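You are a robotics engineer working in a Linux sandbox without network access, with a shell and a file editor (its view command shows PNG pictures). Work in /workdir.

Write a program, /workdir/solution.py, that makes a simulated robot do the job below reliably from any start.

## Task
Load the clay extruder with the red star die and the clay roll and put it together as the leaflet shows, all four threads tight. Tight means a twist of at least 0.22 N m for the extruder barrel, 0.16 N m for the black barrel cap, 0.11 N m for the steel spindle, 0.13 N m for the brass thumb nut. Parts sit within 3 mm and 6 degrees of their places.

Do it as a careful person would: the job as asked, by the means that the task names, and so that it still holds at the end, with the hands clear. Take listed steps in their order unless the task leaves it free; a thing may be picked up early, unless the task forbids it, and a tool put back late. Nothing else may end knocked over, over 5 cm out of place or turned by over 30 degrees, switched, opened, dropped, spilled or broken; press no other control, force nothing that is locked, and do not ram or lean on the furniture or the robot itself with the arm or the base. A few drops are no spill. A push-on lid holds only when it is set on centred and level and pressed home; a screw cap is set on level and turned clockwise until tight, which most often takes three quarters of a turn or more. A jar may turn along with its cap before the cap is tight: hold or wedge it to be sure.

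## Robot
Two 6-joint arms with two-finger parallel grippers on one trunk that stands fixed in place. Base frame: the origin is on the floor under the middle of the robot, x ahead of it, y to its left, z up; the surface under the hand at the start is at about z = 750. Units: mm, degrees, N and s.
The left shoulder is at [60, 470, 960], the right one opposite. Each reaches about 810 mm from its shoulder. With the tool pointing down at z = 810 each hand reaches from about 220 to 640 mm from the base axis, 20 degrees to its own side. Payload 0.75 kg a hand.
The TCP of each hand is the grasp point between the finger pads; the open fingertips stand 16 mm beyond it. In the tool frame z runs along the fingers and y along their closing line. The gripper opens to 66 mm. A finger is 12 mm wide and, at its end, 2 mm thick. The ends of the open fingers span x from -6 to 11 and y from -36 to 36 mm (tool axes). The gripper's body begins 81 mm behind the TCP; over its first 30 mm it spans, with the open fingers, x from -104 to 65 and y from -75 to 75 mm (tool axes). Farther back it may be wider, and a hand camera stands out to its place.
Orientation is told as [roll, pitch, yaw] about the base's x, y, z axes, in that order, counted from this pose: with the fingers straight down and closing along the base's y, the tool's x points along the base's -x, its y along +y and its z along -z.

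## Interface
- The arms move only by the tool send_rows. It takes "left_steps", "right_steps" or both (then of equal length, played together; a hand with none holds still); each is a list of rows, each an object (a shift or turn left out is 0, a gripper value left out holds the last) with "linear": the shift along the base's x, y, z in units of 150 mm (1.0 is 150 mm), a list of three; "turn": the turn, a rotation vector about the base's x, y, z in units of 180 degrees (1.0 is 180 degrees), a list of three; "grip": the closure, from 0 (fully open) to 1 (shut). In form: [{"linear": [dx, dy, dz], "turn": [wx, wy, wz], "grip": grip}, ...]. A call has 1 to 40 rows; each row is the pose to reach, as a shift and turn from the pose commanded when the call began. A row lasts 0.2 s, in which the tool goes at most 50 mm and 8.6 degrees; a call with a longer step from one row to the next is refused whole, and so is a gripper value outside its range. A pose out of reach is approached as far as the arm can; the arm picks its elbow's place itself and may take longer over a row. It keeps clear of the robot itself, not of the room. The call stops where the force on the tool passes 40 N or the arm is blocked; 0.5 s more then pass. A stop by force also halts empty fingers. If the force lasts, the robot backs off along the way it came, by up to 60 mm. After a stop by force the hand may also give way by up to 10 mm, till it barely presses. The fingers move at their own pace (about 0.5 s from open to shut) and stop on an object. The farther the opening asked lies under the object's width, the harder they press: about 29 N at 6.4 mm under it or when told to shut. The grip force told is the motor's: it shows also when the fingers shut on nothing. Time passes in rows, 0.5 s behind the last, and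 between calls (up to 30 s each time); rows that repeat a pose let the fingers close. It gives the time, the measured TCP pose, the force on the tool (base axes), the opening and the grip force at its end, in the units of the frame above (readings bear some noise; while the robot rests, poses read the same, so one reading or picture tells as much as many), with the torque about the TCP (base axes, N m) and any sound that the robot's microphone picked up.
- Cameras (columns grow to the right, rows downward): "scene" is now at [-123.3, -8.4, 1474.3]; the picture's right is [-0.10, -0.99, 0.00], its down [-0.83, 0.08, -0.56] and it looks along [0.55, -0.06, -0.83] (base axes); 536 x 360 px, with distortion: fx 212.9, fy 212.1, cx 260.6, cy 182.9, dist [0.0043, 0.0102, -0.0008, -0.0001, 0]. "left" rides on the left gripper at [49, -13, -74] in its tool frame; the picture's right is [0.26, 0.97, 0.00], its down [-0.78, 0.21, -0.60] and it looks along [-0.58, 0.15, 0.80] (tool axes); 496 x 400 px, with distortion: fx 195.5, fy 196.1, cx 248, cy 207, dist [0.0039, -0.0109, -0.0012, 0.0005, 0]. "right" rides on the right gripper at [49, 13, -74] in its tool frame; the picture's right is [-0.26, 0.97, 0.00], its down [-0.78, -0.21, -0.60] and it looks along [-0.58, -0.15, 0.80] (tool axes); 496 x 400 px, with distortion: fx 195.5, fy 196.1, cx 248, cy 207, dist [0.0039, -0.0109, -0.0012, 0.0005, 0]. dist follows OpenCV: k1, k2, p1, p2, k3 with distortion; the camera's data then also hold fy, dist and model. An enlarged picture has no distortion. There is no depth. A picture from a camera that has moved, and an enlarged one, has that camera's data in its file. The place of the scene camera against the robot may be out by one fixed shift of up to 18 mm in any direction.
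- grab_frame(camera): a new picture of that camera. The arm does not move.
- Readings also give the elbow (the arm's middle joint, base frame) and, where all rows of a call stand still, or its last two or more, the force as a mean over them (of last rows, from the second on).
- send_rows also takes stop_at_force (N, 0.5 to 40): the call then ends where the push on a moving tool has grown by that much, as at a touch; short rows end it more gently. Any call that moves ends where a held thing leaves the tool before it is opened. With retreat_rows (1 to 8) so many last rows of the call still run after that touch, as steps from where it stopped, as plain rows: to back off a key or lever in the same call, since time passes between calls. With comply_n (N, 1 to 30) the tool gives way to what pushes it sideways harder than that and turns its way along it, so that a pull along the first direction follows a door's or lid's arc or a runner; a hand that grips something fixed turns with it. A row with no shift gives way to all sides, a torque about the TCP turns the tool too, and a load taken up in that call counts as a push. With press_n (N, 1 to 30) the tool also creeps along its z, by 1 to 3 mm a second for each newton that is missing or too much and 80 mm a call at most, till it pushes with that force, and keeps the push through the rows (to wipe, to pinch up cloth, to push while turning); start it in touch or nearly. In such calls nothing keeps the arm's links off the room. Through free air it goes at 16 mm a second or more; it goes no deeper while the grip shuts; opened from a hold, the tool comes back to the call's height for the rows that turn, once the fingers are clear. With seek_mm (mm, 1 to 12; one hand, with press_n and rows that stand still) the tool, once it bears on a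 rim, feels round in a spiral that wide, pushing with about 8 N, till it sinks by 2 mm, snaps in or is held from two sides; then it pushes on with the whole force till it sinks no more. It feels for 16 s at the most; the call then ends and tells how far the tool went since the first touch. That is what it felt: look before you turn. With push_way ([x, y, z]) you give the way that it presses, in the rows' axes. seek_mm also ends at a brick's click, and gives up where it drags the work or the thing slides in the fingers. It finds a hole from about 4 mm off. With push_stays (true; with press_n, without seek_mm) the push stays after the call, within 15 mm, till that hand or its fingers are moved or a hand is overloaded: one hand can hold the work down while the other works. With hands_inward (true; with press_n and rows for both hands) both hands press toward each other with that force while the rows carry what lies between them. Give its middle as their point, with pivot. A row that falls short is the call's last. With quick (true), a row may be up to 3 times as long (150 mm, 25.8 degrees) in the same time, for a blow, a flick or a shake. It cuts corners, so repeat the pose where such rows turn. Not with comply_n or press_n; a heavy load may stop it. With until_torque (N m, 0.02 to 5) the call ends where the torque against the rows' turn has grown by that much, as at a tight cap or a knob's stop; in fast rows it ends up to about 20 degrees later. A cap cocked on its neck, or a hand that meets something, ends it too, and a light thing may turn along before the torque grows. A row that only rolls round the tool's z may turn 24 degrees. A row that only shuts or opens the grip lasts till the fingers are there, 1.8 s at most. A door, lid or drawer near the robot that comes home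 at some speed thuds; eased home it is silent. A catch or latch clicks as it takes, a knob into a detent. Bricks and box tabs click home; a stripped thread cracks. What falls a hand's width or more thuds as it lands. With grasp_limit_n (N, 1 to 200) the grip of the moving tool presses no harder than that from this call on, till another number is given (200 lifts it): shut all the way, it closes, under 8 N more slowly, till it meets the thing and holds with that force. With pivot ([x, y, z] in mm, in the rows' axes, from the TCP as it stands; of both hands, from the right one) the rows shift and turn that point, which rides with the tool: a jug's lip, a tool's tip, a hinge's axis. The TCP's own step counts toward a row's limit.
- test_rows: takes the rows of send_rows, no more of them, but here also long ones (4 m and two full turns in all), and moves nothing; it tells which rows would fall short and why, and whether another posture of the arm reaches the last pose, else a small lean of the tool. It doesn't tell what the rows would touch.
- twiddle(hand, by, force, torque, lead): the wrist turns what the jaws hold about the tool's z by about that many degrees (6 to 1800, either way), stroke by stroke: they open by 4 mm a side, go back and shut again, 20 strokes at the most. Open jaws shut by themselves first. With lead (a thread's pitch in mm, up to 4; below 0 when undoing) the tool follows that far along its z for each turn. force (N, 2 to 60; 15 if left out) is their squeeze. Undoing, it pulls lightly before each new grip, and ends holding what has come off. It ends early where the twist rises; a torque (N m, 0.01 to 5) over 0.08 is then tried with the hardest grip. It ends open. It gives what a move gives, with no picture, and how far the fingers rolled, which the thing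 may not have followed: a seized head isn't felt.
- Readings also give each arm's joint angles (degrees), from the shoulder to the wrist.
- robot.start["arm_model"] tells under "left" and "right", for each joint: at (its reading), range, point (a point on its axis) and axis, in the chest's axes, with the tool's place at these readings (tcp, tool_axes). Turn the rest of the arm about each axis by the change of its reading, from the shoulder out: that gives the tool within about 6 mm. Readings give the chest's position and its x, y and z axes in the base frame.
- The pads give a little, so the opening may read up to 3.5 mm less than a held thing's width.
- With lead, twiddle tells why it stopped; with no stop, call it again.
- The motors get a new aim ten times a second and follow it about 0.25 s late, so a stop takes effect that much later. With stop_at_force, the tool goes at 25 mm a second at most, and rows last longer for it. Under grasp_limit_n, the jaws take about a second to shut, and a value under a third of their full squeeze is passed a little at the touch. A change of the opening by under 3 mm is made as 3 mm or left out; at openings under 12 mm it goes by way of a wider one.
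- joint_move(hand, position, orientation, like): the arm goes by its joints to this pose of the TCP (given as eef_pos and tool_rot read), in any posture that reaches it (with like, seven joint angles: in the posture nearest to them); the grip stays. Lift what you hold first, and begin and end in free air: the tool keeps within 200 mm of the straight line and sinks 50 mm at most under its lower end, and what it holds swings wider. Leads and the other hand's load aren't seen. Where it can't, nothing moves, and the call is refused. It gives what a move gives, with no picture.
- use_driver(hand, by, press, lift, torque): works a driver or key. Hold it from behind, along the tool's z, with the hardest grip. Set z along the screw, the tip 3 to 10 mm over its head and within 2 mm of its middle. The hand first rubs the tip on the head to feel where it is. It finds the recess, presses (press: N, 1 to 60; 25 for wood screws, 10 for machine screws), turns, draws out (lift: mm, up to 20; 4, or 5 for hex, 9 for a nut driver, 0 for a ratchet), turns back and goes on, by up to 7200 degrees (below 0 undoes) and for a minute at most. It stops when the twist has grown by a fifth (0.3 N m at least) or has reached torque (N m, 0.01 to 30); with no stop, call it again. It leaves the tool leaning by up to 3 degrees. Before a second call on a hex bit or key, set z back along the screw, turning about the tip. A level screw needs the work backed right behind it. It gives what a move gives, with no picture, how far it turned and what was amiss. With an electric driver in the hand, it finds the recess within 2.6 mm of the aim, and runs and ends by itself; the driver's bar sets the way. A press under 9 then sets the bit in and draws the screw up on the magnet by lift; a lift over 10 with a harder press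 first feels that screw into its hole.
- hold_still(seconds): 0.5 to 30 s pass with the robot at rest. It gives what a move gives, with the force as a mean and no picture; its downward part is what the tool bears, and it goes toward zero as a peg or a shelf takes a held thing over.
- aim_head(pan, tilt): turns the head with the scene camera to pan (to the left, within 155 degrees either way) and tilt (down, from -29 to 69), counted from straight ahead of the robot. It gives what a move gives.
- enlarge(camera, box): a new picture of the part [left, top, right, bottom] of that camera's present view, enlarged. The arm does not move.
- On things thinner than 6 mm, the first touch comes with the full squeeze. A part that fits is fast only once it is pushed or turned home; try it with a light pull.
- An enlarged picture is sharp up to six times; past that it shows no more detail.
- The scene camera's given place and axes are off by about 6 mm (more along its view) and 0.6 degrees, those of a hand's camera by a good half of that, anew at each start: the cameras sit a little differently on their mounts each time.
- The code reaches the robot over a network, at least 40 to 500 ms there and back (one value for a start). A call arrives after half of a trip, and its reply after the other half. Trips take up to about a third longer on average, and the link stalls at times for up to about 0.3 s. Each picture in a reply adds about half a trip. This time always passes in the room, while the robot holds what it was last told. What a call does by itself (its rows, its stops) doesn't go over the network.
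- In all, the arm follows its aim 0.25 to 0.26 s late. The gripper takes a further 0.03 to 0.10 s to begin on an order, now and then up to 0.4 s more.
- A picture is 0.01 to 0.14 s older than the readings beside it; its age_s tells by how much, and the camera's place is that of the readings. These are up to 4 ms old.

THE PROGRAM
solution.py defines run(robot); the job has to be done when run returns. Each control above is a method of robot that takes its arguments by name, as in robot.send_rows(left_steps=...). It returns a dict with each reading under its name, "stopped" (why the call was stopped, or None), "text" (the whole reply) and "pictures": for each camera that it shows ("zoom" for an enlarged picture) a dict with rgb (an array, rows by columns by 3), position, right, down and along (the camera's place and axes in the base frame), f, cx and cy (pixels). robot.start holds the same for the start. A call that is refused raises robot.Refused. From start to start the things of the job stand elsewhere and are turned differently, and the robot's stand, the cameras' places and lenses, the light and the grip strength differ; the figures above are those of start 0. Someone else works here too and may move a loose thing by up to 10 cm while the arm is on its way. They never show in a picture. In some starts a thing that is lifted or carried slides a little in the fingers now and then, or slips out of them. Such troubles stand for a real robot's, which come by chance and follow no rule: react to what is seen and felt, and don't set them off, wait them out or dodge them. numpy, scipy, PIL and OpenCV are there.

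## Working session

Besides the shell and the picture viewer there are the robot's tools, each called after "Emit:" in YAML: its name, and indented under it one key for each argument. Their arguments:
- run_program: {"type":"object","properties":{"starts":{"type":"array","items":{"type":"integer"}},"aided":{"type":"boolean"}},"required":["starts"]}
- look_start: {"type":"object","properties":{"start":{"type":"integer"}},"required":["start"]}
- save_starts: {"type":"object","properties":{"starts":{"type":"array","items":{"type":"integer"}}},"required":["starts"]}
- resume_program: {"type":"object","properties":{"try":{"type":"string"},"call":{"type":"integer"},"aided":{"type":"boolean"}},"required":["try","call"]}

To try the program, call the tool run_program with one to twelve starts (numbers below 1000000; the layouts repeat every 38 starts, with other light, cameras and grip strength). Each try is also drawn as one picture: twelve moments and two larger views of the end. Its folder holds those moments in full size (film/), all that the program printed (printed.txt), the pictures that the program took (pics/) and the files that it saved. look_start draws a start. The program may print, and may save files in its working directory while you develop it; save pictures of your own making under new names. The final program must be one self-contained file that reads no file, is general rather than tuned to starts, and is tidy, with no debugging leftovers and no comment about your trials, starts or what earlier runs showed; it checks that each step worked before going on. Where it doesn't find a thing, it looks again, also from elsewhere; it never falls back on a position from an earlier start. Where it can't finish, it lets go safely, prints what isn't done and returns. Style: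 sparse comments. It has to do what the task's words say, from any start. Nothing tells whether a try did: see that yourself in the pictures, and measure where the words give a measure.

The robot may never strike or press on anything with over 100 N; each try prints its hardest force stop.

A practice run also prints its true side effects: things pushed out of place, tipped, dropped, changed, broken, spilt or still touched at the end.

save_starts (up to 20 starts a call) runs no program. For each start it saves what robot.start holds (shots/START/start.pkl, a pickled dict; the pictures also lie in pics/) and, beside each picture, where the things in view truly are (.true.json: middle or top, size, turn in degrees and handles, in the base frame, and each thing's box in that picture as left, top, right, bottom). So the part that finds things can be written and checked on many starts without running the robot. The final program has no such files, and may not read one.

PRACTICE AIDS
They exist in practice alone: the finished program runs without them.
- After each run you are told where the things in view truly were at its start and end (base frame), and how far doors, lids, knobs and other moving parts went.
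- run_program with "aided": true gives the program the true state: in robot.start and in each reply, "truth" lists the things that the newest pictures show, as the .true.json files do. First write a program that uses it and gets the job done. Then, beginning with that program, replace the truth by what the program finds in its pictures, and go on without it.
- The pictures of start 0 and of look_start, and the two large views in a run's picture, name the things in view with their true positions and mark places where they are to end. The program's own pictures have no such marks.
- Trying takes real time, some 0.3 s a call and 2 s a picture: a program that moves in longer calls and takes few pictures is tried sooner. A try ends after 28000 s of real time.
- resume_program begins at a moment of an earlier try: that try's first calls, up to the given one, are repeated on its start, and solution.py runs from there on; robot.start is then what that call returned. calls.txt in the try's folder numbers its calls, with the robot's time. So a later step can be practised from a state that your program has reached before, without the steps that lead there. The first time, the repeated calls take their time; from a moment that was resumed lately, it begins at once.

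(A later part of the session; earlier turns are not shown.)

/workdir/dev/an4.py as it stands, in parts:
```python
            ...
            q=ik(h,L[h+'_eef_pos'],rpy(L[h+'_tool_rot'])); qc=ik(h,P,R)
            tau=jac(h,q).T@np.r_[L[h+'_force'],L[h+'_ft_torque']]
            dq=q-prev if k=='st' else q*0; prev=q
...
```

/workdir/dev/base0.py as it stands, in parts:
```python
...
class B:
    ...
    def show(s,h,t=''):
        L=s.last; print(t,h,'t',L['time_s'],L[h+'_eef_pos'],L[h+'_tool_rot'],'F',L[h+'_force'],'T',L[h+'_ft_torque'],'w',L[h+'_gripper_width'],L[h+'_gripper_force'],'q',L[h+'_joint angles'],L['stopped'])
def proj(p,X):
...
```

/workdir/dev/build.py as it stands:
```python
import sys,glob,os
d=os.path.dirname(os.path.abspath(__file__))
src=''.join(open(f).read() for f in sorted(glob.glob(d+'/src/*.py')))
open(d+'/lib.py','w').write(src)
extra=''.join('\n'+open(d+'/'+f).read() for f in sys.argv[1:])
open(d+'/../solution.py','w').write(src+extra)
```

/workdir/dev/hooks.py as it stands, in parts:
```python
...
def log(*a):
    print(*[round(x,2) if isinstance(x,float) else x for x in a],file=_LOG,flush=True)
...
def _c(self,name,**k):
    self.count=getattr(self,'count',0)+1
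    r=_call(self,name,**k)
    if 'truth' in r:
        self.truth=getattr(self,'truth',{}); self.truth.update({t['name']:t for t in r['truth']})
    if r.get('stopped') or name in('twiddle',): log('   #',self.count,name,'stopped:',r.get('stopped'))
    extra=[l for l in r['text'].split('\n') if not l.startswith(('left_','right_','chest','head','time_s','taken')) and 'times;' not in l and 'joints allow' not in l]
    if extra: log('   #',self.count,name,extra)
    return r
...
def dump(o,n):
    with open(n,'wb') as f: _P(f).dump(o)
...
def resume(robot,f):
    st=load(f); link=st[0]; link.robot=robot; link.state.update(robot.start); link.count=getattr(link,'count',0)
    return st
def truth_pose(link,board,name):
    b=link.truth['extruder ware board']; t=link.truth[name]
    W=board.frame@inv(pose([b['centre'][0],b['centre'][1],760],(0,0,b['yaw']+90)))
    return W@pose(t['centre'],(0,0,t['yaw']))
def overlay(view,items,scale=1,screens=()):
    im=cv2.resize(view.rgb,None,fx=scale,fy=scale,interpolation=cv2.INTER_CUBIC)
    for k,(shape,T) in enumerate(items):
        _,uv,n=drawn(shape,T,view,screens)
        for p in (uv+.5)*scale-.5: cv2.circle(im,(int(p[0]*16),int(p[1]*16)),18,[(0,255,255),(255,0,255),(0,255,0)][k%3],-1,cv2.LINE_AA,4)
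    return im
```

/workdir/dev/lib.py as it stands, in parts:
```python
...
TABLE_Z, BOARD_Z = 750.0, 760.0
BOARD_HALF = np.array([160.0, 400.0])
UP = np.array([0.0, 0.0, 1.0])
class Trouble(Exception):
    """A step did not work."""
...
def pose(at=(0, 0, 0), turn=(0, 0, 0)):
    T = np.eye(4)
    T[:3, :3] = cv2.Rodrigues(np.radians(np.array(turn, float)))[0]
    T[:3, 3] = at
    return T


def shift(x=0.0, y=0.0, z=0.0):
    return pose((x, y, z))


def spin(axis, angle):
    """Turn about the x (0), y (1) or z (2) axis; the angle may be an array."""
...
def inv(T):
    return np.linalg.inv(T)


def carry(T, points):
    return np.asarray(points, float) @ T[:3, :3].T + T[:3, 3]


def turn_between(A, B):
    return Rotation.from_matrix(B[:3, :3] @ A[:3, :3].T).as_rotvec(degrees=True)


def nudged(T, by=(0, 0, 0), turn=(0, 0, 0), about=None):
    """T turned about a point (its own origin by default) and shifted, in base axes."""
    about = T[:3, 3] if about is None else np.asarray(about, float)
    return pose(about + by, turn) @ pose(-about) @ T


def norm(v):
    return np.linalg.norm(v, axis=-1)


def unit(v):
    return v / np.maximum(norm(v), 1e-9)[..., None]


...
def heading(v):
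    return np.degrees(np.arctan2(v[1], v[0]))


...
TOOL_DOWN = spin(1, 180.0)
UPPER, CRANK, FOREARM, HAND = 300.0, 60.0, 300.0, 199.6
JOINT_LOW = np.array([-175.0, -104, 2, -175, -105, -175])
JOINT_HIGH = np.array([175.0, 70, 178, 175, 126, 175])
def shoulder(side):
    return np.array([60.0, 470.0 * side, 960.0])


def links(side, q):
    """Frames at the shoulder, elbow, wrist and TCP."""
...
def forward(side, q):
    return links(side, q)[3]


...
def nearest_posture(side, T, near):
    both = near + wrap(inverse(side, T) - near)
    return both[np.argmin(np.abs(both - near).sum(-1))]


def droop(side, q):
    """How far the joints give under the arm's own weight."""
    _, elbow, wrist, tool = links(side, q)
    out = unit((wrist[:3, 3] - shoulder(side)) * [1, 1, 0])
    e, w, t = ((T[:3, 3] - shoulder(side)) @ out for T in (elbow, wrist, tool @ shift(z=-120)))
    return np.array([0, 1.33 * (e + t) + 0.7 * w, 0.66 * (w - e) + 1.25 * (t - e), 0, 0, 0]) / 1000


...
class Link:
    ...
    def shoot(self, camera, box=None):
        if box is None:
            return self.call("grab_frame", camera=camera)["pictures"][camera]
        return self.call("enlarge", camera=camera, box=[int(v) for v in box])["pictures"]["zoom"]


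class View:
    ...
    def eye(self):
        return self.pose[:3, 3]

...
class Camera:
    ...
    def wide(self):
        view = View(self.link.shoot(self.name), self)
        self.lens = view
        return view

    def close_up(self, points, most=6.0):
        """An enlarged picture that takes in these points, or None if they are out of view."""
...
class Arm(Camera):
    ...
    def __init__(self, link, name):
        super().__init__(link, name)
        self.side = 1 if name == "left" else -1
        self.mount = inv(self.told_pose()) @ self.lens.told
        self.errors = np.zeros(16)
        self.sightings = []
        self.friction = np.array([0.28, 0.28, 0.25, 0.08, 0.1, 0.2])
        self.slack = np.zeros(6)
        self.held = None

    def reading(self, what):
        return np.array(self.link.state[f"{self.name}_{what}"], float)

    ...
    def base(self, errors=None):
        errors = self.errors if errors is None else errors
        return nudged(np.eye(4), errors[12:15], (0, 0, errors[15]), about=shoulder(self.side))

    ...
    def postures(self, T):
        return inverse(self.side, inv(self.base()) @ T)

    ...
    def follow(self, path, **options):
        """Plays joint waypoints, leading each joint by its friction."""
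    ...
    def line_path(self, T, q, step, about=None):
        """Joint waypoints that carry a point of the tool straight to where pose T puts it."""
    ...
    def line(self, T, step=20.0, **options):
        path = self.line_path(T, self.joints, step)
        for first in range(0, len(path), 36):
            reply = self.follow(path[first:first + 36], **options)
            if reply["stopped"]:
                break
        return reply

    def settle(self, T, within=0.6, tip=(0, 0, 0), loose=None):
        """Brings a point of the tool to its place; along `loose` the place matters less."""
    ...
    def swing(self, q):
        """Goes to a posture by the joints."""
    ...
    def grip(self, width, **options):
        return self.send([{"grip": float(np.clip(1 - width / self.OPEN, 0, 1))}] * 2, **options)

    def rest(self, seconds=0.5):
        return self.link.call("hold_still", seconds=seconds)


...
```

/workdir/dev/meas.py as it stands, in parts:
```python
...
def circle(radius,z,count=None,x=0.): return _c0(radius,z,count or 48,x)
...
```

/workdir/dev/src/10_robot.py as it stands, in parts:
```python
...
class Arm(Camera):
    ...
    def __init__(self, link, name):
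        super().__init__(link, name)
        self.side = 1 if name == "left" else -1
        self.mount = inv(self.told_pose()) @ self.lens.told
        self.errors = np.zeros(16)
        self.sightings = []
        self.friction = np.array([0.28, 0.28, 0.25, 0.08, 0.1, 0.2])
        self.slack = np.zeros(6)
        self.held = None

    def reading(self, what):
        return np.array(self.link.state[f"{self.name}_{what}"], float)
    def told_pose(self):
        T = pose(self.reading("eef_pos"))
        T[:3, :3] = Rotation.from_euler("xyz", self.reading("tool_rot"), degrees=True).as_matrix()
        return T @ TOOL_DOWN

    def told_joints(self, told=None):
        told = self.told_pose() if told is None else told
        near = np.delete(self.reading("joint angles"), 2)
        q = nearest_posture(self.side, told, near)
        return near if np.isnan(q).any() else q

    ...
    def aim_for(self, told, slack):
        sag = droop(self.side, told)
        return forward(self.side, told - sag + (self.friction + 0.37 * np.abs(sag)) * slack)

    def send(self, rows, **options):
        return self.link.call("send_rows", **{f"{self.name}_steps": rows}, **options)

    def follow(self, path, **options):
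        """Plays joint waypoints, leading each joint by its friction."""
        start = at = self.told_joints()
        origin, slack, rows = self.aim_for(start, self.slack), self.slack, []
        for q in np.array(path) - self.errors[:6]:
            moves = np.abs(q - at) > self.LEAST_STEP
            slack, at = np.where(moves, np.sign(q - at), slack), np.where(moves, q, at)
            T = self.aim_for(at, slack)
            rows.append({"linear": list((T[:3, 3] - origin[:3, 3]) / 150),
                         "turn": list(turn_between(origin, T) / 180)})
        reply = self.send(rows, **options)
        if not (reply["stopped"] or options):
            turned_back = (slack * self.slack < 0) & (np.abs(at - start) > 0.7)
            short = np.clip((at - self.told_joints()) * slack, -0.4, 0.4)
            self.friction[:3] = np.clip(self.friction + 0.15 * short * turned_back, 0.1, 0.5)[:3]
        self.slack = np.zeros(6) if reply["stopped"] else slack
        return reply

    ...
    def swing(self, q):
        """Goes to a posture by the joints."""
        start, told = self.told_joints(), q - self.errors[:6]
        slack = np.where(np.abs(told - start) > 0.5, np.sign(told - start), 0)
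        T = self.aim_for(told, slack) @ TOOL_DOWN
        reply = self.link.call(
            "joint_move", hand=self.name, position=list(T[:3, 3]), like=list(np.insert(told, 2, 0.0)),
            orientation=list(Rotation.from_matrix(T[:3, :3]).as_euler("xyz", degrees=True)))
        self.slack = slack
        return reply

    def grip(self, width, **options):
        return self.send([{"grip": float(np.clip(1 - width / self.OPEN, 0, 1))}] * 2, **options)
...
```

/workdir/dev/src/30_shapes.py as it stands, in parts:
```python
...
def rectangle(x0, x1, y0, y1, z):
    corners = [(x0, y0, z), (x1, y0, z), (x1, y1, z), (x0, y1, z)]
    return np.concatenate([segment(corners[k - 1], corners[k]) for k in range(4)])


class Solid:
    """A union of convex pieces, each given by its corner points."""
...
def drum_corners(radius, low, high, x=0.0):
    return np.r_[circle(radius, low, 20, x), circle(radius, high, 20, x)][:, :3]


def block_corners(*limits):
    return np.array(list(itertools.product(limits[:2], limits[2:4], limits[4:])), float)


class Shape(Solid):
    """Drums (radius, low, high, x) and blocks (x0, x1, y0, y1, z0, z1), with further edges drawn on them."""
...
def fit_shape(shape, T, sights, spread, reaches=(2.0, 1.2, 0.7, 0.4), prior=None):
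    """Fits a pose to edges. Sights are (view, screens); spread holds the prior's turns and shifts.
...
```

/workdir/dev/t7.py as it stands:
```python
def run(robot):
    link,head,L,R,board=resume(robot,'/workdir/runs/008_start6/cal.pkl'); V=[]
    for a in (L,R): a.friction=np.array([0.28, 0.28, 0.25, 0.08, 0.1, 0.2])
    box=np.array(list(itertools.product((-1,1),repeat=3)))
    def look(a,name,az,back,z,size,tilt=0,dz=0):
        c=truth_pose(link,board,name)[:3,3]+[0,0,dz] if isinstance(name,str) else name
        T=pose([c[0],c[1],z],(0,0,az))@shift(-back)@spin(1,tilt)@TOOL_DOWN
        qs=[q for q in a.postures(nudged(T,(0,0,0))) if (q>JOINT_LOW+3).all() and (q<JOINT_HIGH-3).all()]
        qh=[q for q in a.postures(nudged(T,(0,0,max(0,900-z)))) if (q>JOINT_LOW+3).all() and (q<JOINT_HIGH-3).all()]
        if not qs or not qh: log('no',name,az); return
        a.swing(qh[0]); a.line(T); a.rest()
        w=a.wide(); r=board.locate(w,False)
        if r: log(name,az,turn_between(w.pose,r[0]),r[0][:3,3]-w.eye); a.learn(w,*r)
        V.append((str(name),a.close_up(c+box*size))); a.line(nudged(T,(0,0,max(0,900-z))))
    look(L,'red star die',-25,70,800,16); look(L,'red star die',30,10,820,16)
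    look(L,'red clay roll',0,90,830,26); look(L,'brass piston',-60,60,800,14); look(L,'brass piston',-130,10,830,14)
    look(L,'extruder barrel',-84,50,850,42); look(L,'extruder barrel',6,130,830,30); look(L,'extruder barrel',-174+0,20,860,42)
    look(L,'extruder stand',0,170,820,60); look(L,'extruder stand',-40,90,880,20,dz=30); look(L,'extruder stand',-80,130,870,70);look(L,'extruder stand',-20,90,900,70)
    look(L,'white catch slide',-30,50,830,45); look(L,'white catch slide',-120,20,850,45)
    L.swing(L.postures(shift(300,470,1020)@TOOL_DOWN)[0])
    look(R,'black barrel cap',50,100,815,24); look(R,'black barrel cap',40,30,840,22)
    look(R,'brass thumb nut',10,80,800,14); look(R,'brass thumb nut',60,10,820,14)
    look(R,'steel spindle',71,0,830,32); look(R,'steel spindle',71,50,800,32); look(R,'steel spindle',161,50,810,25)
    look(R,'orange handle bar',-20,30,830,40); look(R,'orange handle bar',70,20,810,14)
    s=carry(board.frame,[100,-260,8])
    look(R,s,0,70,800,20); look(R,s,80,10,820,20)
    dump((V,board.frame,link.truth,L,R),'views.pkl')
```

View /workdir/runs/011_start6/film.png

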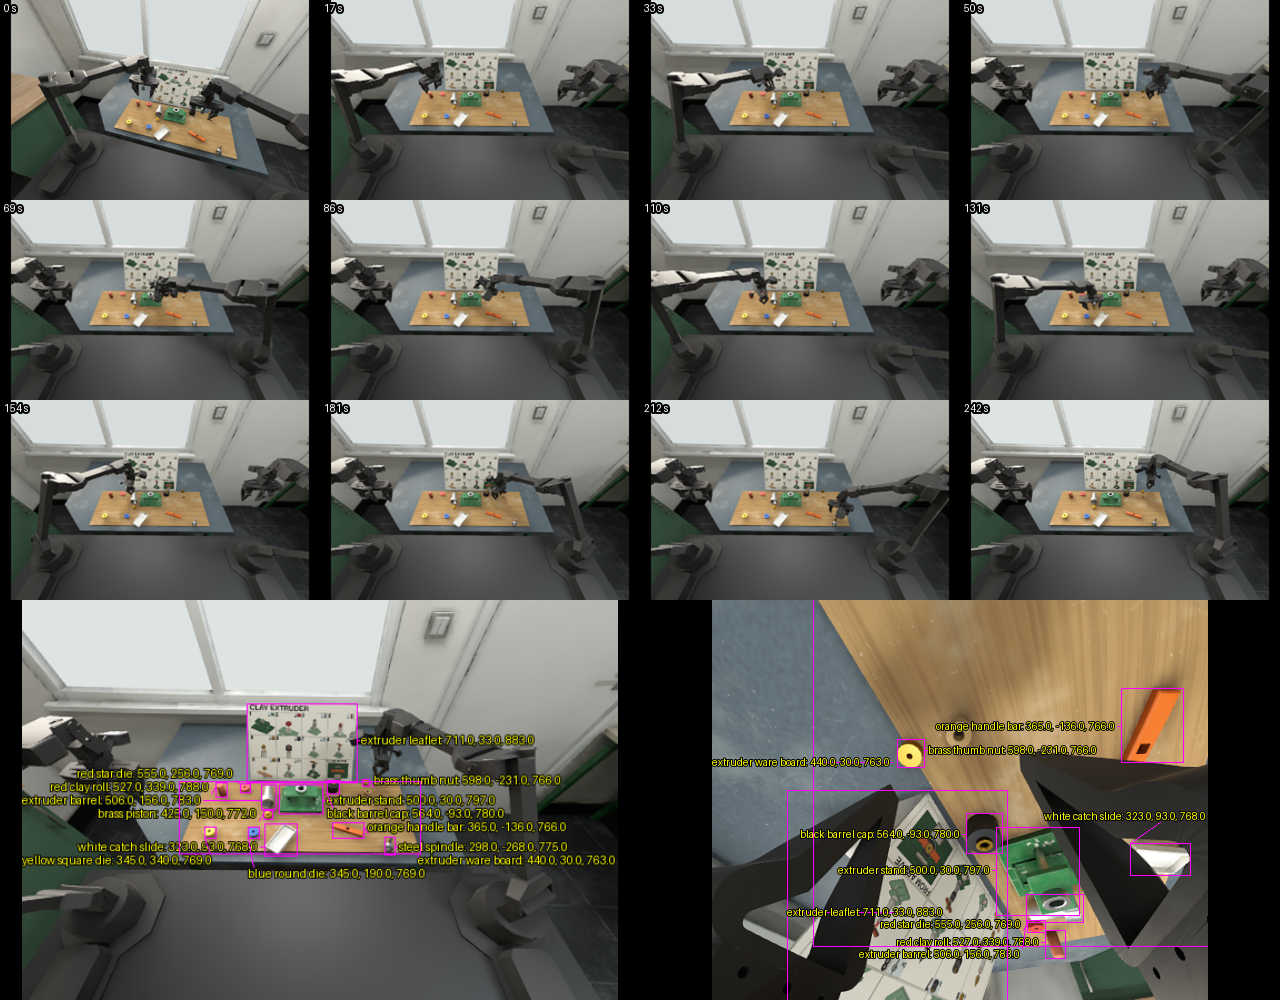

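```bash
cd /workdir/dev
cat > src/40_parts.py <<'E'


# ---------------------------------------------------------------- the parts, each with z up as assembled

class Grip:
    """The fingers close along the part's y, on its point (x, 0, height), and their tips reach beyond that point."""

    def __init__(self, width, height, reach, pitch, x=0.0, cost=0.0):
        self.width, self.pitch, self.cost = width, pitch, cost
        self.point = np.array([x, 0.0, height])
        self.tool = (pose(self.point) @ spin(1, pitch) @ TOOL_DOWN
                     @ shift(-2.5 * abs(np.sin(np.radians(pitch))), 0, reach - FINGER_TIP))


class Kind:
    def __init__(self, name, shape, colour, rests, grips=(), period=0, squeeze=200.0):
        self.name, self.shape, self.colour, self.grips = name, shape, colour, grips
        self.period, self.squeeze = period, squeeze
        self.rests = [self.resting(tilt) for tilt in rests]
        self.turns = spin(2, np.arange(0, 360, period or 15))

    def resting(self, tilt):
        T = spin(1, tilt) @ pose(-self.shape.middle)
        return shift(z=-carry(T, self.shape.corners)[:, 2].min()) @ T


def grips(width, height, reach, pitches, cost=0.0, x=0.0, best=0):
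    """A fan of grips; leaning ones sit higher, so that the fingertips stay level."""
    return [Grip(width, height + 3 * abs(np.sin(np.radians(2 * pitch))), reach, pitch, x,
                 cost + abs(abs(pitch) - best) / 30) for pitch in pitches]


FINGER_TIP = 16.0
FROM_ABOVE = (0, -15, 15, -28, 28, -40, -52)
ACROSS = (-90, 90, -75, 75, -60, 60, -105, 105, -120, 120)
FROM_BELOW = (180, 160, -160, 135, -135)

STAND = Kind("stand", Shape(
    [(20, 60, 74), (7, 12, 50, 49), (7, 12, 50, -49)],
    [(-79.5, 79.5, -59.5, 59.5, 0, 12), (-59.5, 59.5, -27.7, 27.7, 50, 60), (29, 33, -40, 40, 12, 16),
     (-33, -29, -40, 40, 12, 16), (-33, 33, 43, 47, 12, 21)],
    [circle(11.7, 74), circle(10.2, 72.5)]), "green", [0], grips(56, 53, 9, FROM_ABOVE), 180)
DIE = Kind("red star die", Shape([(18.6, 8, 18), (9.6, 0, 8)]), "red", [0, 180, 90],
           grips(37, 12.5, 5, FROM_ABOVE) + grips(37, 13, 7, ACROSS + FROM_BELOW, 2, best=90))
BARREL = Kind("barrel", Shape([(26, 0, 26), (18, 26, 92)], marks=[circle(20.9, 0), circle(15, 92)]), "grey",
              [97, 0, 180], grips(36, 48, 10, ACROSS, best=85) + grips(36, 78, 10, FROM_ABOVE, 0.5))
CLAY = Kind("clay roll", Shape([(13.9, 2, 54), (12, 0, 56)], marks=[circle(12, 0), circle(12, 56)], rims=False),
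            "clay", [0, 90], grips(28, 45, 8, FROM_ABOVE) + grips(28, 38, 8, ACROSS, 1, best=75), squeeze=4.0)
PISTON = Kind("piston", Shape([(14.5, 0, 12), (7, 12, 24)]), "brass", [0, 90, 112, 180],
              grips(14, 18.5, 5, FROM_ABOVE) + grips(29, 7, 7, ACROSS + FROM_BELOW, 2, best=90))
CAP = Kind("barrel cap", Shape([(23.9, 0, 33), (10.9, 33, 40)], marks=[circle(6.8, 40), circle(18.8, 0)]), "black",
           [0, 90, 180], grips(48, 22, 9, FROM_ABOVE) + grips(48, 18, 10, ACROSS + FROM_BELOW, 2, best=90))
SPINDLE = Kind("spindle", Shape([(4.5, 0, 37), (14.9, 37, 49), (5.6, 49, 59), (2.9, 59, 72)]), "grey", [90, -90],
               grips(30, 43, 8, ACROSS + (-45, 45), best=75))
HANDLE = Kind("handle bar", Shape(blocks=[(-54.7, 54.7, -10.7, 10.7, 0, 12)], marks=[rectangle(-5.3, 5.3, -5.3, 5.3, 12)]),
              "orange", [0], grips(22, 7, 5, FROM_ABOVE), 180)
NUT = Kind("thumb nut", Shape([(13.2, 0, 13)], marks=[circle(3.2, 13), circle(3.2, 0)]), "brass", [0, 90],
           grips(27, 7.5, 5, FROM_ABOVE) + grips(27, 6.5, 7, ACROSS, 2, best=90))
SLIDE = Kind("catch slide", Shape(blocks=[(-54.8, 54.8, -26.8, 26.8, 0, 15.5)], marks=[rectangle(-51.5, 51.5, -23.5, 23.5, 16)]),
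             "white", [0], grips(54, 9, 5, FROM_ABOVE, x=-38) + grips(54, 9, 5, FROM_ABOVE, 1), 180)
BLUE_DIE = Kind("blue die", DIE.shape, "blue", [0])
YELLOW_DIE = Kind("yellow die", DIE.shape, "brass", [0])
E
cat > src/50_room.py <<'E'


# ---------------------------------------------------------------- what is in the way

def loft(near, far):
    """Corners between two rectangles, each (x0, x1, y0, y1, z)."""
    return np.array([[(x, y, r[4]) for x in r[:2] for y in r[2:4]] for r in (near, far)], float).reshape(8, 3)


def lattice(corners, step):
    """Points over the faces of a loft."""
    box = corners.reshape(2, 2, 2, 3)
    counts = [int(norm(np.diff(box, axis=k)).max() / step) + 2 for k in range(3)]
    t = np.stack(np.meshgrid(*(np.linspace(0, 1, n) for n in counts)), -1).reshape(-1, 3)
    t = t[((t == 0) | (t == 1)).any(1)]
    a, b, c = (np.c_[1 - t[:, k], t[:, k]] for k in range(3))
    return np.einsum("ni,nj,nk,ijkd->nd", a, b, c, box)


FINGER_LOFTS = [loft((-3.5, 8.5, 0, 2, 16), (-13, 23, 0, 14, -44)), loft((-13, 23, 0, 14, -44), (-19, 42, 0, 25, -81))]
BODY_LOFTS = [loft((-30, 35, -75, 75, -81), (-30, 35, -75, 75, -125)), loft((-104, -30, -30, 30, -81), (-104, -30, -30, 30, -145)),
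              loft((35, 66, -35, 35, -66), (35, 70, -35, 35, -115)), loft((-40, 40, -42, 42, -125), (-35, 35, -35, 35, -235))]
FINGERS = [Solid([corners * [1, side, 1] for corners in FINGER_LOFTS]) for side in (1, -1)]
BODY = Solid(BODY_LOFTS)
FINGER_POINTS = np.r_[lattice(FINGER_LOFTS[0], 9), lattice(FINGER_LOFTS[1], 20)]
BODY_POINTS = np.concatenate([lattice(corners, 30) for corners in BODY_LOFTS])
FOREARM_SOLID = Solid([block_corners(-32, 32, -32, 32, -30, FOREARM)])
LEAFLET = Shape(blocks=[(0, 3, -210, 210, 0, 297)])


def finger_screens(tool, width):
    return [(finger, tool @ shift(y=side * width / 2)) for finger, side in zip(FINGERS, (1, -1))]


def hand_points(width):
    """Points over the gripper in the tool frame, and the room that each needs."""
    finger = FINGER_POINTS + [0, width / 2, 0]
    points = np.r_[finger, finger * [1, -1, 1], BODY_POINTS]
    return points, np.minimum(0.08 * (FINGER_TIP - points[:, 2]), 10)


class Room:
    """The furniture and the places of the things."""

    def __init__(self, board, arms):
        self.frame, self.arms = board.frame, arms
        self.ground = [(Solid([block_corners(100, 1400, -1000, 1000, 600, TABLE_Z)]), np.eye(4)),
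                       (Solid([block_corners(-160, 160, -400, 400, -20, 0)]), board.frame)]
        self.fixed = [(Solid([block_corners(-300, 205, -700, 700, 600, 840)]), np.eye(4)),
                      (Solid([drum_corners(13, 0, 16)]), board.frame @ shift(100, -260))]
        self.places = {}

    def floor(self, points):
        on_board = (np.abs(carry(inv(self.frame), points)[..., :2]) < BOARD_HALF).all(-1)
        return np.where(on_board, BOARD_Z, TABLE_Z)

    def things(self, but=()):
        return [(kind.shape, T) for kind, T in self.places.items() if kind not in but]

    def obstacles(self, arm, but=()):
        solids = self.ground + self.fixed + self.things(but)
        for other in self.arms:
            if other is not arm:
                solids += finger_screens(other.tool, other.width) + [(BODY, other.tool)]
                solids.append((FOREARM_SOLID, other.base() @ links(other.side, other.joints)[1]))
        return solids

    @staticmethod
    def gaps(points, needs, solids, most=30.0):
        """The least room to spare for each set of points."""
        spare = np.full(points.shape[:-1], most)
        for solid, T in solids:
            local = carry(inv(T), points)
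            near = ((local > solid.corners.min(0) - most) & (local < solid.corners.max(0) + most)).all(-1)
            if near.any():
                spare[near] = np.minimum(spare[near], solid.gap(local[near]))
        return (spare - needs).min(-1)

    def arm_gaps(self, arm, q, width, solids, load=None):
        _, elbow, wrist, tool = (arm.base() @ T for T in links(arm.side, np.atleast_2d(q)))
        points, needs = hand_points(width)
        if load is not None:
            points, needs = np.r_[points, load], np.r_[needs, np.zeros(len(load))]
        points = np.einsum("nij,pj->npi", tool[:, :3, :3], points) + tool[:, None, :3, 3]
        forearm = np.stack([wrist[:, :3, 3] * (1 - t) + elbow[:, :3, 3] * t for t in (0.2, 0.4, 0.6)], 1)
        return np.minimum(self.gaps(points, needs, solids), self.gaps(forearm, 30.0, solids, 60.0))

    def route(self, arm, goal):
        """Postures by which the arm gets there without touching anything."""
        start, solids = arm.joints, self.obstacles(arm)
        load = None if arm.held is None else carry(arm.held[1], arm.held[0].shape.corners)
        ends = self.arm_gaps(arm, [start, goal], arm.width, solids, load)

        def clear(a, b):
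            q = np.linspace(a, b, int(np.max(np.abs(b - a) / [1.5, 1.5, 1.5, 4, 4, 7])) + 2)
            where = forward(arm.side, q)[:, :3, 3]
            wanted = np.minimum(*(gap - 1.5 + 0.1 * norm(where - forward(arm.side, end)[:3, 3])
                                  for gap, end in zip(ends, (start, goal))))
            return (self.arm_gaps(arm, q, arm.width, solids, load) >= np.minimum(wanted, 14)).all()

        def raised(q, lift):
            q = q - np.array([0, lift, 0, 0, 0, 0])
            return np.clip(q, JOINT_LOW + 3, JOINT_HIGH - 3)

        ways = [[]] + [[raised((start + goal) / 2, lift)] for lift in (8, 16)]
        ways += [[raised(start, lift), raised(goal, lift)] for lift in (8, 16, 28, 42)]
        home = arm.postures(shift(300, 470 * arm.side, 1060) @ TOOL_DOWN)[0]
        for lift in (0, 12):
            ways.append([raised(start, lift), np.r_[start[0], home[1:]], np.r_[goal[0], home[1:]], raised(goal, lift)])
        for way in ways:
            stops = [start] + way + [goal]
            if all(clear(a, b) for a, b in zip(stops, stops[1:])):
                return [b for a, b in zip(stops, stops[1:]) if np.abs(a - b).max() > 0.01]
        raise Trouble(f"no free way for the {arm.name} arm")


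def within_limits(q, margin=3.0):
    with np.errstate(invalid="ignore"):
        return ((q > JOINT_LOW + margin) & (q < JOINT_HIGH - margin)).all(-1)
E
cat > exp.py <<'E'
NAMES={STAND:'extruder stand',DIE:'red star die',BARREL:'extruder barrel',CLAY:'red clay roll',PISTON:'brass piston',CAP:'black barrel cap',SPINDLE:'steel spindle',HANDLE:'orange handle bar',NUT:'brass thumb nut',SLIDE:'white catch slide',BLUE_DIE:'blue round die',YELLOW_DIE:'yellow square die'}
def true_place(link,board,kind):
    t=link.truth[NAMES[kind]]; T=truth_pose(link,board,NAMES[kind])
    if kind is SLIDE: T=T@spin(2,90)
    tilt=t.get('tilt',0)
    if tilt>60: T=T@spin(1,-tilt if kind is SPINDLE else tilt)
    return T@pose(-kind.shape.middle)
def show(arm,tag=''):
    r=arm.rest(); log(tag,'#',arm.link.count,'F',arm.reading('force'),'M',arm.reading('ft_torque'),'w',arm.width,arm.reading('gripper_force'),'at',arm.tool[:3,3])
def go(room,arm,q):
    for s in room.route(arm,q): arm.swing(s)
def best_tool(room,arm,tools,width,but=(),hover=(0,0,50)):
    qs=arm.postures(tools).reshape(-1,6); Ts=np.repeat(tools,2,0); qh=arm.postures(pose(hover)@tools).reshape(-1,6)
    ok=within_limits(qs,8)&within_limits(qh,8)&(np.abs(qs[:,4])>15)&(qs[:,2]>22)&(qh[:,2]>22)
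    if not ok.any(): raise Trouble('unreachable')
    qs,Ts,qh=qs[ok],Ts[ok],qh[ok]; g=room.arm_gaps(arm,qs,width,room.obstacles(arm,but))
    c=np.abs(qs[:,3])/90+np.abs(qs[:,5])/180-qs[:,2]/60-np.minimum(g,5)/2+100*(g<0); k=c.argmin(); log('best',qs[k],'gap',g[k])
    return Ts[k],qh[k]
PICS=[0]
def snap(view,items,tag,screens=()):
    cv2.imwrite(f'v{PICS[0]:02d}_{tag}.png',overlay(view,items,screens=screens)[...,::-1]); PICS[0]+=1
def see(arm,shape,T,spread,tag,reaches=(4,2.5,1.5,.8,.4),more=(),focus=None):
    arm.rest(); v=arm.close_up(carry(T,(shape.corners-shape.middle)*1.25+shape.middle if focus is None else focus)); sc=finger_screens(arm.tool,arm.width)+list(more)
    F,s=fit_shape(shape,T,[(v,sc)],spread,reaches); log('see',tag,turn_between(T,F),carry(F,shape.middle)-carry(T,shape.middle),round(s,2)); snap(v,[(shape,F)],tag,sc); return F
def begin(robot,f):
    link,head,L,R,board,*rest=resume(robot,f)
    for a in (L,R):
        if not hasattr(a,'friction'): a.friction=np.array([0.28, 0.28, 0.25, 0.08, 0.1, 0.2])
    room=Room(board,(L,R))
    room.fixed.append((Solid([loft((165,370,-260,260,-10),(295,370,-260,260,260))]),board.frame))
    for k in NAMES: room.places[k]=true_place(link,board,k)
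    return link,head,L,R,board,room
E
cat > t9.py <<'E'
def run(robot):
    link,head,L,R,board,room=begin(robot,'/workdir/runs/008_start6/cal.pkl')
    a=L; S=room.places[STAND]; g=STAND.grips[3]
    T,qh=best_tool(room,a,S@STAND.turns@g.tool,66)
    go(room,a,qh); S2=see(a,STAND.shape,S,(.2,.2,2,3,3,.5),'stand'); T=S2@inv(S)@T
    a.line(nudged(T,(0,0,25))); a.settle(nudged(T,(0,0,22)),1); a.line(T,8); a.settle(T,1); show(a,'open')
    a.grip(0); show(a,'shut')
    for dz in (8,16,24,32): 
        a.line(nudged(T,(0,0,dz)),4); show(a,dz); link.shoot('scene'); log(link.truth['extruder stand'])
    a.wide(); head.close_up(carry(S,STAND.shape.corners))
    a.line(nudged(T,(-40,0,32)),6); show(a,'moved'); link.shoot('scene'); log(link.truth['extruder stand'])
    a.line(nudged(T,(-40,0,-2)),4); show(a,'down'); a.grip(66); a.line(nudged(T,(-40,0,60)))
    link.shoot('scene'); log(link.truth['extruder stand'])
E
python3 build.py hooks.py exp.py t9.py
```

```text
(no output)
```

Emit:
resume_program:
  try: "008_start6"
  call: 68
  aided: true

```text
start 6: the program ran to its end; ended at 128 s after 39 calls; force stops 1, the hardest at 40 N; side effects: none; picture: runs/013_start6/film.png
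truly, at the start (base frame, mm): extruder stand middle [500.0, 30.0, 797.0], turned -90.0 degrees; red star die middle [555.0, 256.0, 769.0], turned 133.0 degrees; red clay roll middle [527.0, 339.0, 788.0], turned 54.0 degrees; brass piston middle [425.0, 150.0, 772.0], turned 0.0 degrees; orange handle bar middle [365.0, -136.0, 766.0], turned 69.0 degrees; white catch slide middle [323.0, 93.0, 768.0], turned 59.0 degrees; extruder barrel middle [506.0, 156.0, 783.0], turned 6.0 degrees; black barrel cap middle [564.0, -93.0, 780.0], turned -175.0 degrees; steel spindle middle [298.0, -268.0, 775.0], turned -19.0 degrees; brass thumb nut middle [598.0, -231.0, 766.0], turned -148.0 degrees; blue round die middle [345.0, 190.0, 769.0], turned -90.0 degrees; extruder ware board middle [440.0, 30.0, 763.0], turned -90.0 degrees; yellow square die middle [345.0, 340.0, 769.0], turned -90.0 degrees; extruder leaflet middle [711.0, 33.0, 883.0], turned -91.0 degrees
truly, at the end (base frame, mm): extruder stand middle [481.0, 44.0, 797.0], turned -86.0 degrees; red star die middle [555.0, 256.0, 769.0], turned 133.0 degrees; red clay roll middle [527.0, 339.0, 788.0], turned 54.0 degrees; brass piston middle [425.0, 150.0, 772.0], turned 1.0 degrees; orange handle bar middle [365.0, -136.0, 766.0], turned 69.0 degrees; white catch slide middle [323.0, 93.0, 768.0], turned 59.0 degrees; extruder barrel middle [505.0, 166.0, 783.0], turned 78.0 degrees; black barrel cap middle [564.0, -93.0, 780.0], turned -175.0 degrees; steel spindle middle [298.0, -265.0, 775.0], turned 68.0 degrees; brass thumb nut middle [598.0, -231.0, 766.0], turned -148.0 degrees; extruder ware board middle [440.0, 30.0, 763.0], turned -90.0 degrees; blue round die middle [345.0, 190.0, 769.0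], turned -90.0 degrees; extruder leaflet middle [711.0, 33.0, 883.0], turned -91.0 degrees; yellow square die middle [345.0, 340.0, 769.0], turned -90.0 degrees
```

```bash
cd /workdir/runs; d=$(ls -d 0* | tail -1); echo $d; cut -c1-220 $d/log.txt
```

```text
013_start6
best [ 39.12  51.46  58.26  26.7   55.13 -64.27] gap 3.24
see stand [-0.04 -0.01  0.62] [0.51 0.58 0.24] 0.66
open # 83 F [-4.3  3.7  1.3] M [ 0.09  0.07 -0.06] w 65.9 0.1 at [509.18  45.44 822.48]
shut # 85 F [-0.1  0.3  3.6] M [ 0.29  0.2  -0.05] w 55.8 31.6 at [509.18  45.13 822.48]
8 # 87 F [  2.2  -3.5 -11.9] M [-0.11 -0.19 -0.02] w 55.8 32.2 at [508.21  46.57 823.01]
{'name': 'extruder stand', 'centre': [499.0, 31.0, 797.0], 'size': [160.0, 120.0, 74.0], 'yaw': -90.0, 'tilt': 0, 'foot_top_z': [760.0, 834.0]}
16 # 90 F [ -1.9   0.2 -19.4] M [-0.22 -0.36 -0.01] w 55.8 32.2 at [504.9   50.8  823.99]
{'name': 'extruder stand', 'centre': [495.0, 35.0, 797.0], 'size': [160.0, 120.0, 74.0], 'yaw': -90.0, 'tilt': 0, 'foot_top_z': [760.0, 834.0]}
24 # 93 F [ 12.  -10.8 -26. ] M [ 0.27 -0.18 -0.14] w 55.8 31.6 at [504.31  51.61 825.11]
{'name': 'extruder stand', 'centre': [494.0, 36.0, 797.0], 'size': [160.0, 120.0, 74.0], 'yaw': -90.0, 'tilt': 0, 'foot_top_z': [760.0, 835.0]}
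32 # 96 F [ 11.9  -8.6 -36.3] M [-0.06 -0.14  0.  ] w 55.8 31.6 at [507.82  51.05 830.88]
{'name': 'extruder stand', 'centre': [498.0, 35.0, 803.0], 'size': [160.0, 120.0, 74.0], 'yaw': -89.0, 'tilt': 1, 'foot_top_z': [764.0, 842.0]}
   # 100 send_rows stopped: stopped in row 2 (left hand): the force on the tool passed its limit at 40 N (the readings are from after the stop); the commanded pose is now the measured one
   # 100 send_rows ['stops so far: 1, the hardest at 40 N', 'stopped in row 2 (left hand): the force on the tool passed its limit at 40 N (the readings are from after the stop); the commanded pose is now the measured one
   # 101 hold_still ['stops so far: 1, the hardest at 40 N']
moved # 101 F [-9.6  7.6 -2.7] M [-0.18 -0.7   0.37] w 56.2 31.8 at [505.45  52.72 825.  ]
{'name': 'extruder stand', 'centre': [496.0, 37.0, 797.0], 'size': [160.0, 120.0, 74.0], 'yaw': -89.0, 'tilt': 0, 'foot_top_z': [760.0, 834.0]}
   # 103 send_rows ['stops so far: 1, the hardest at 40 N']
   # 104 hold_still ['stops so far: 1, the hardest at 40 N']
down # 104 F [ 23.6 -12.9  -6.5] M [ 0.13  0.55 -0.08] w 55.8 32.4 at [493.7   60.17 824.87]
   # 105 send_rows ['stops so far: 1, the hardest at 40 N']
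   # 106 send_rows ['stops so far: 1, the hardest at 40 N']
{'name': 'extruder stand', 'centre': [481.0, 44.0, 797.0], 'size': [160.0, 120.0, 74.0], 'yaw': -86.0, 'tilt': 0, 'foot_top_z': [760.0, 834.0]}
```

```bash
cd /workdir/dev; sed -i "s/and 'times;' not in l/and 'times;' not in l and 'stops so far' not in l and not l.startswith('stopped')/" hooks.py; cat > t9.py <<'E'
def run(robot):
    link,head,L,R,board,room=begin(robot,'/workdir/runs/008_start6/cal.pkl')
    a=L; S=room.places[STAND]; g=STAND.grips[3]
    T,qh=best_tool(room,a,S@STAND.turns@g.tool,66)
    go(room,a,qh); S2=see(a,STAND.shape,S,(.2,.2,2,3,3,.5),'stand'); T=S2@inv(S)@T
    a.line(nudged(T,(0,0,25))); a.settle(nudged(T,(0,0,22)),1); a.line(T,8); a.settle(T,1); show(a,'open')
    a.grip(0); show(a,'shut')
    d=np.array([-.9,-.3,0]); path=a.line_path(nudged(T,d*10+[0,0,8]),a.joints,3); path+=a.line_path(nudged(T,d*85+[0,0,8]),path[-1],3)
    a.follow(path); show(a,'moved'); link.shoot('scene'); log(link.truth['extruder stand'])
    a.line(a.tool); show(a,'relaxed'); a.grip(66); a.line(nudged(a.tool,(0,0,60)))
    link.shoot('scene'); log(link.truth['extruder stand'])
E
python3 build.py hooks.py exp.py t9.py
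```

```text
(no output)
```

Emit:
resume_program:
  try: "008_start6"
  call: 68
  aided: true

```text
start 6: the program ran to its end; ended at 117 s after 22 calls; force stops 0; side effects: none; picture: runs/014_start6/film.png
truly, at the start (base frame, mm): extruder stand middle [500.0, 30.0, 797.0], turned -90.0 degrees; red star die middle [555.0, 256.0, 769.0], turned 133.0 degrees; red clay roll middle [527.0, 339.0, 788.0], turned 54.0 degrees; brass piston middle [425.0, 150.0, 772.0], turned 0.0 degrees; orange handle bar middle [365.0, -136.0, 766.0], turned 69.0 degrees; white catch slide middle [323.0, 93.0, 768.0], turned 59.0 degrees; extruder barrel middle [506.0, 156.0, 783.0], turned 6.0 degrees; black barrel cap middle [564.0, -93.0, 780.0], turned -175.0 degrees; steel spindle middle [298.0, -268.0, 775.0], turned -19.0 degrees; brass thumb nut middle [598.0, -231.0, 766.0], turned -148.0 degrees; blue round die middle [345.0, 190.0, 769.0], turned -90.0 degrees; extruder ware board middle [440.0, 30.0, 763.0], turned -90.0 degrees; yellow square die middle [345.0, 340.0, 769.0], turned -90.0 degrees; extruder leaflet middle [711.0, 33.0, 883.0], turned -91.0 degrees
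truly, at the end (base frame, mm): extruder stand middle [453.0, 31.0, 797.0], turned -86.0 degrees; red star die middle [554.0, 256.0, 769.0], turned 133.0 degrees; red clay roll middle [526.0, 339.0, 788.0], turned 54.0 degrees; brass piston middle [424.0, 150.0, 772.0], turned 1.0 degrees; orange handle bar middle [365.0, -136.0, 766.0], turned 69.0 degrees; white catch slide middle [322.0, 93.0, 768.0], turned 59.0 degrees; extruder barrel middle [504.0, 166.0, 783.0], turned 78.0 degrees; black barrel cap middle [563.0, -93.0, 780.0], turned -175.0 degrees; steel spindle middle [298.0, -266.0, 775.0], turned 68.0 degrees; brass thumb nut middle [597.0, -231.0, 766.0], turned -148.0 degrees; extruder ware board middle [439.0, 30.0, 763.0], turned -90.0 degrees; blue round die middle [344.0, 190.0, 769.0], turned -90.0 degrees; extruder leaflet middle [711.0, 33.0, 883.0], turned -91.0 degrees; yellow square die middle [344.0, 340.0, 769.0], turned -90.0 degrees
```

```bash
cd /workdir/runs; d=$(ls -d 0* | tail -1); echo $d; cut -c1-220 $d/log.txt
```

```text
014_start6
best [ 39.12  51.46  58.26  26.7   55.13 -64.27] gap 3.24
see stand [-0.04 -0.01  0.62] [0.51 0.58 0.24] 0.66
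open # 80 F [-2.9  2.4  2.8] M [-0.05  0.08  0.11] w 65.9 0.0 at [508.69  47.03 820.41]
shut # 82 F [ 4.3 -1.1  4.6] M [-0.04  0.49 -0.39] w 55.8 31.8 at [509.2   47.32 820.2 ]
moved # 84 F [ 22.2  -5.1 -10.6] M [-0.02  0.25 -0.05] w 55.8 32.0 at [466.81  49.71 822.41]
{'name': 'extruder stand', 'centre': [458.0, 32.0, 797.0], 'size': [160.0, 120.0, 74.0], 'yaw': -86.0, 'tilt': 0, 'foot_top_z': [760.0, 834.0]}
relaxed # 87 F [ 19.8  -3.7 -10.4] M [ 0.04 -0.12  0.12] w 55.8 31.7 at [466.21  49.33 822.41]
{'name': 'extruder stand', 'centre': [453.0, 31.0, 797.0], 'size': [160.0, 120.0, 74.0], 'yaw': -86.0, 'tilt': 0, 'foot_top_z': [760.0, 834.0]}
```

```bash
cd /workdir/dev
python3 - <<'E'
import re
s=open('src/10_robot.py').read()
s=s.replace('''        self.slack = np.zeros(6)
        self.held = None
''','''        self.slack = np.zeros(6)
        self.aim = self.told_pose()
        self.held = None
''')
s=s.replace('''    def follow(self, path, **options):
        """Plays joint waypoints, leading each joint by its friction."""
        start = at = self.told_joints()
        origin, slack, rows = self.aim_for(start, self.slack), self.slack, []
''','''    def strain(self):
        """How far each joint's command lies from where the unloaded joint would rest."""
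        told = self.told_joints()
        return nearest_posture(self.side, self.aim, told) - told + droop(self.side, told)

    def follow(self, path, afresh=False, **options):
        """Plays joint waypoints, leading each joint by its friction. Afresh, it drops any strain built up."""
        start = at = self.told_joints()
        origin, slack, rows = self.aim if afresh else self.aim_for(start, self.slack), self.slack, []
''')
s=s.replace('''        reply = self.send(rows, **options)
        if not (reply["stopped"] or options):''','''        reply = self.send(rows, **options)
        self.aim = nudged(self.aim, T[:3, 3] - origin[:3, 3], turn_between(origin, T))
        if reply["stopped"]:
            self.aim = self.told_pose()
        elif not (afresh or options):''')
s=s.replace('''        self.slack = slack
        return reply

    def grip''','''        self.slack, self.aim = slack, self.told_pose() if reply["stopped"] else T @ TOOL_DOWN
        return reply

    def grip''')
open('src/10_robot.py','w').write(s)
E
cat >> exp.py <<'E'
def tr(link,kind):
    link.shoot('scene'); t=link.truth[NAMES[kind]]; return t['centre'],t['yaw'],t['tilt'],t['foot_top_z']
def pick(room,a,kind,g,qok=None):
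    P=room.places[kind]; w=min(66,g.width+20); a.grip(w)
    T,qh=best_tool(room,a,P@kind.turns@g.tool,w,but=[kind],hover=(0,0,55)); go(room,a,qh)
    lying=abs(P[2,2])<.7
    P2=see(a,kind.shape,P,(3,3,3,5,5,.7) if lying else (.3,.3,3,5,5,.5),'pick',reaches=(8,6,4,2.5,1.5,.8,.4))
    D=P2@inv(P); tools=P2@spin(2,np.arange(0,360,1. if not kind.period else 180))@g.tool; T=tools[np.argmax([np.trace(t[:3,:3].T@T[:3,:3]) for t in tools])]
    a.line(nudged(T,(0,0,22))); a.settle(nudged(T,(0,0,18)),1,loose=UP); a.line(nudged(T,(0,0,3)),6); a.settle(T,.8)
    a.grip(0,grasp_limit_n=kind.squeeze); show(a,'shut'); H=inv(a.tool)@P2; del room.places[kind]
    a.line(nudged(T,(0,0,60)),10); show(a,'lifted')
    a.held=(kind,inv(a.tool)@see(a,kind.shape,a.tool@H,(3,3,3,2,2,2),'held')); log('H',carry(a.held[1],g.point),turn_between(H,a.held[1]))
def aim_tool(a,goal,near):
    kind,H=a.held; tools=goal@spin(2,np.arange(0,360,.5 if not kind.period else 90))@inv(H); return tools[np.argmax([np.trace(t[:3,:3].T@near[:3,:3]) for t in tools])]
def bring(room,a,z,rise,turns=None,az=None):
    kind,H=a.held; S=room.places[STAND]; goal=S@shift(z=z)
    radial=heading(S[:3,3]-shoulder(a.side))+(az or 0)
    tools=goal@spin(2,np.arange(0,360,2.) if turns is None else turns)@inv(H)
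    T=tools[np.argmax([t[:2,2]@[np.cos(np.radians(radial)),np.sin(np.radians(radial))] for t in tools])]
    back=-unit(T[:3,2]*[1,1,0])
    q=a.postures(nudged(T,back*-0+[0,0,rise+45])); log('q',q[0]); go(room,a,q[0]); return T
def lower(a,T,hs,tag=''):
    kind,H=a.held; tip=H[:3,3]
    for h,fine in hs:
        a.line(nudged(T,(0,0,h)),4)
        if fine: a.settle(nudged(T,(0,0,h)),.5,tip,UP)
        log(tag,'h',h,'#',a.link.count,'off',carry(a.tool,tip)-carry(T,tip),turn_between(T,a.tool),'F',a.reading('force'),'strain',a.strain())
def let_go(room,a,back=40):
    kind,H=a.held; room.places[kind]=a.tool@H; a.follow([a.joints],afresh=True); a.grip(min(66,a.width+16)); a.held=None; a.line(nudged(a.tool,-a.tool[:3,2]*back+[0,0,10]),10)
E
cat > t9.py <<'E'
def run(robot):
    link,head,L,R,board,room=begin(robot,'/workdir/runs/008_start6/cal.pkl')
    for a in (L,R): a.aim=a.told_pose()
    a=L
    pick(room,a,DIE,DIE.grips[3]); T=bring(room,a,66,8)
    S=room.places[STAND]; S2=see(a,STAND.shape,S,(.2,.2,2,3,3,.5),'stand',more=[(DIE.shape,a.tool@a.held[1])],focus=carry(S,block_corners(-50,50,-40,40,50,80))); room.places[STAND]=S2
    T=aim_tool(a,S2@shift(z=66),T); lower(a,T,[(25,0),(12,1),(6,0),(2,0),(-1,0)]); let_go(room,a); log(tr(link,DIE))
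    see(a,DIE.shape,S2@shift(z=66),(2,2,2,2,2,2),'die placed')
    room.places[BARREL]=true_place(link,board,BARREL); room.places[BARREL]=pose((8.8+506-1,14+160,783),(0,0,6))@spin(1,97)@shift(z=-46)
    pick(room,a,BARREL,BARREL.grips[2]); T=bring(room,a,62,22)
    S=room.places[STAND]; S2=see(a,STAND.shape,S,(.2,.2,2,3,3,.5),'stand',more=[(BARREL.shape,a.tool@a.held[1]),(DIE.shape,S@shift(z=66))],focus=carry(S,block_corners(-50,50,-40,40,50,80))); room.places[STAND]=S2
    T=aim_tool(a,S2@shift(z=62),T); lower(a,T,[(40,0),(27,1),(21,0),(16,1),(10,0),(5,0),(0,0),(0,0)]); log(tr(link,BARREL)); a.wide()
    room.arms=None; dump((link,head,L,R,board,{k.name:v for k,v in room.places.items()},a.held[1]),'st.pkl') if setattr(a,'held',(None,a.held[1])) is None else 0; log('calls',link.count)
E
python3 build.py hooks.py exp.py t9.py
```

```text
(no output)
```

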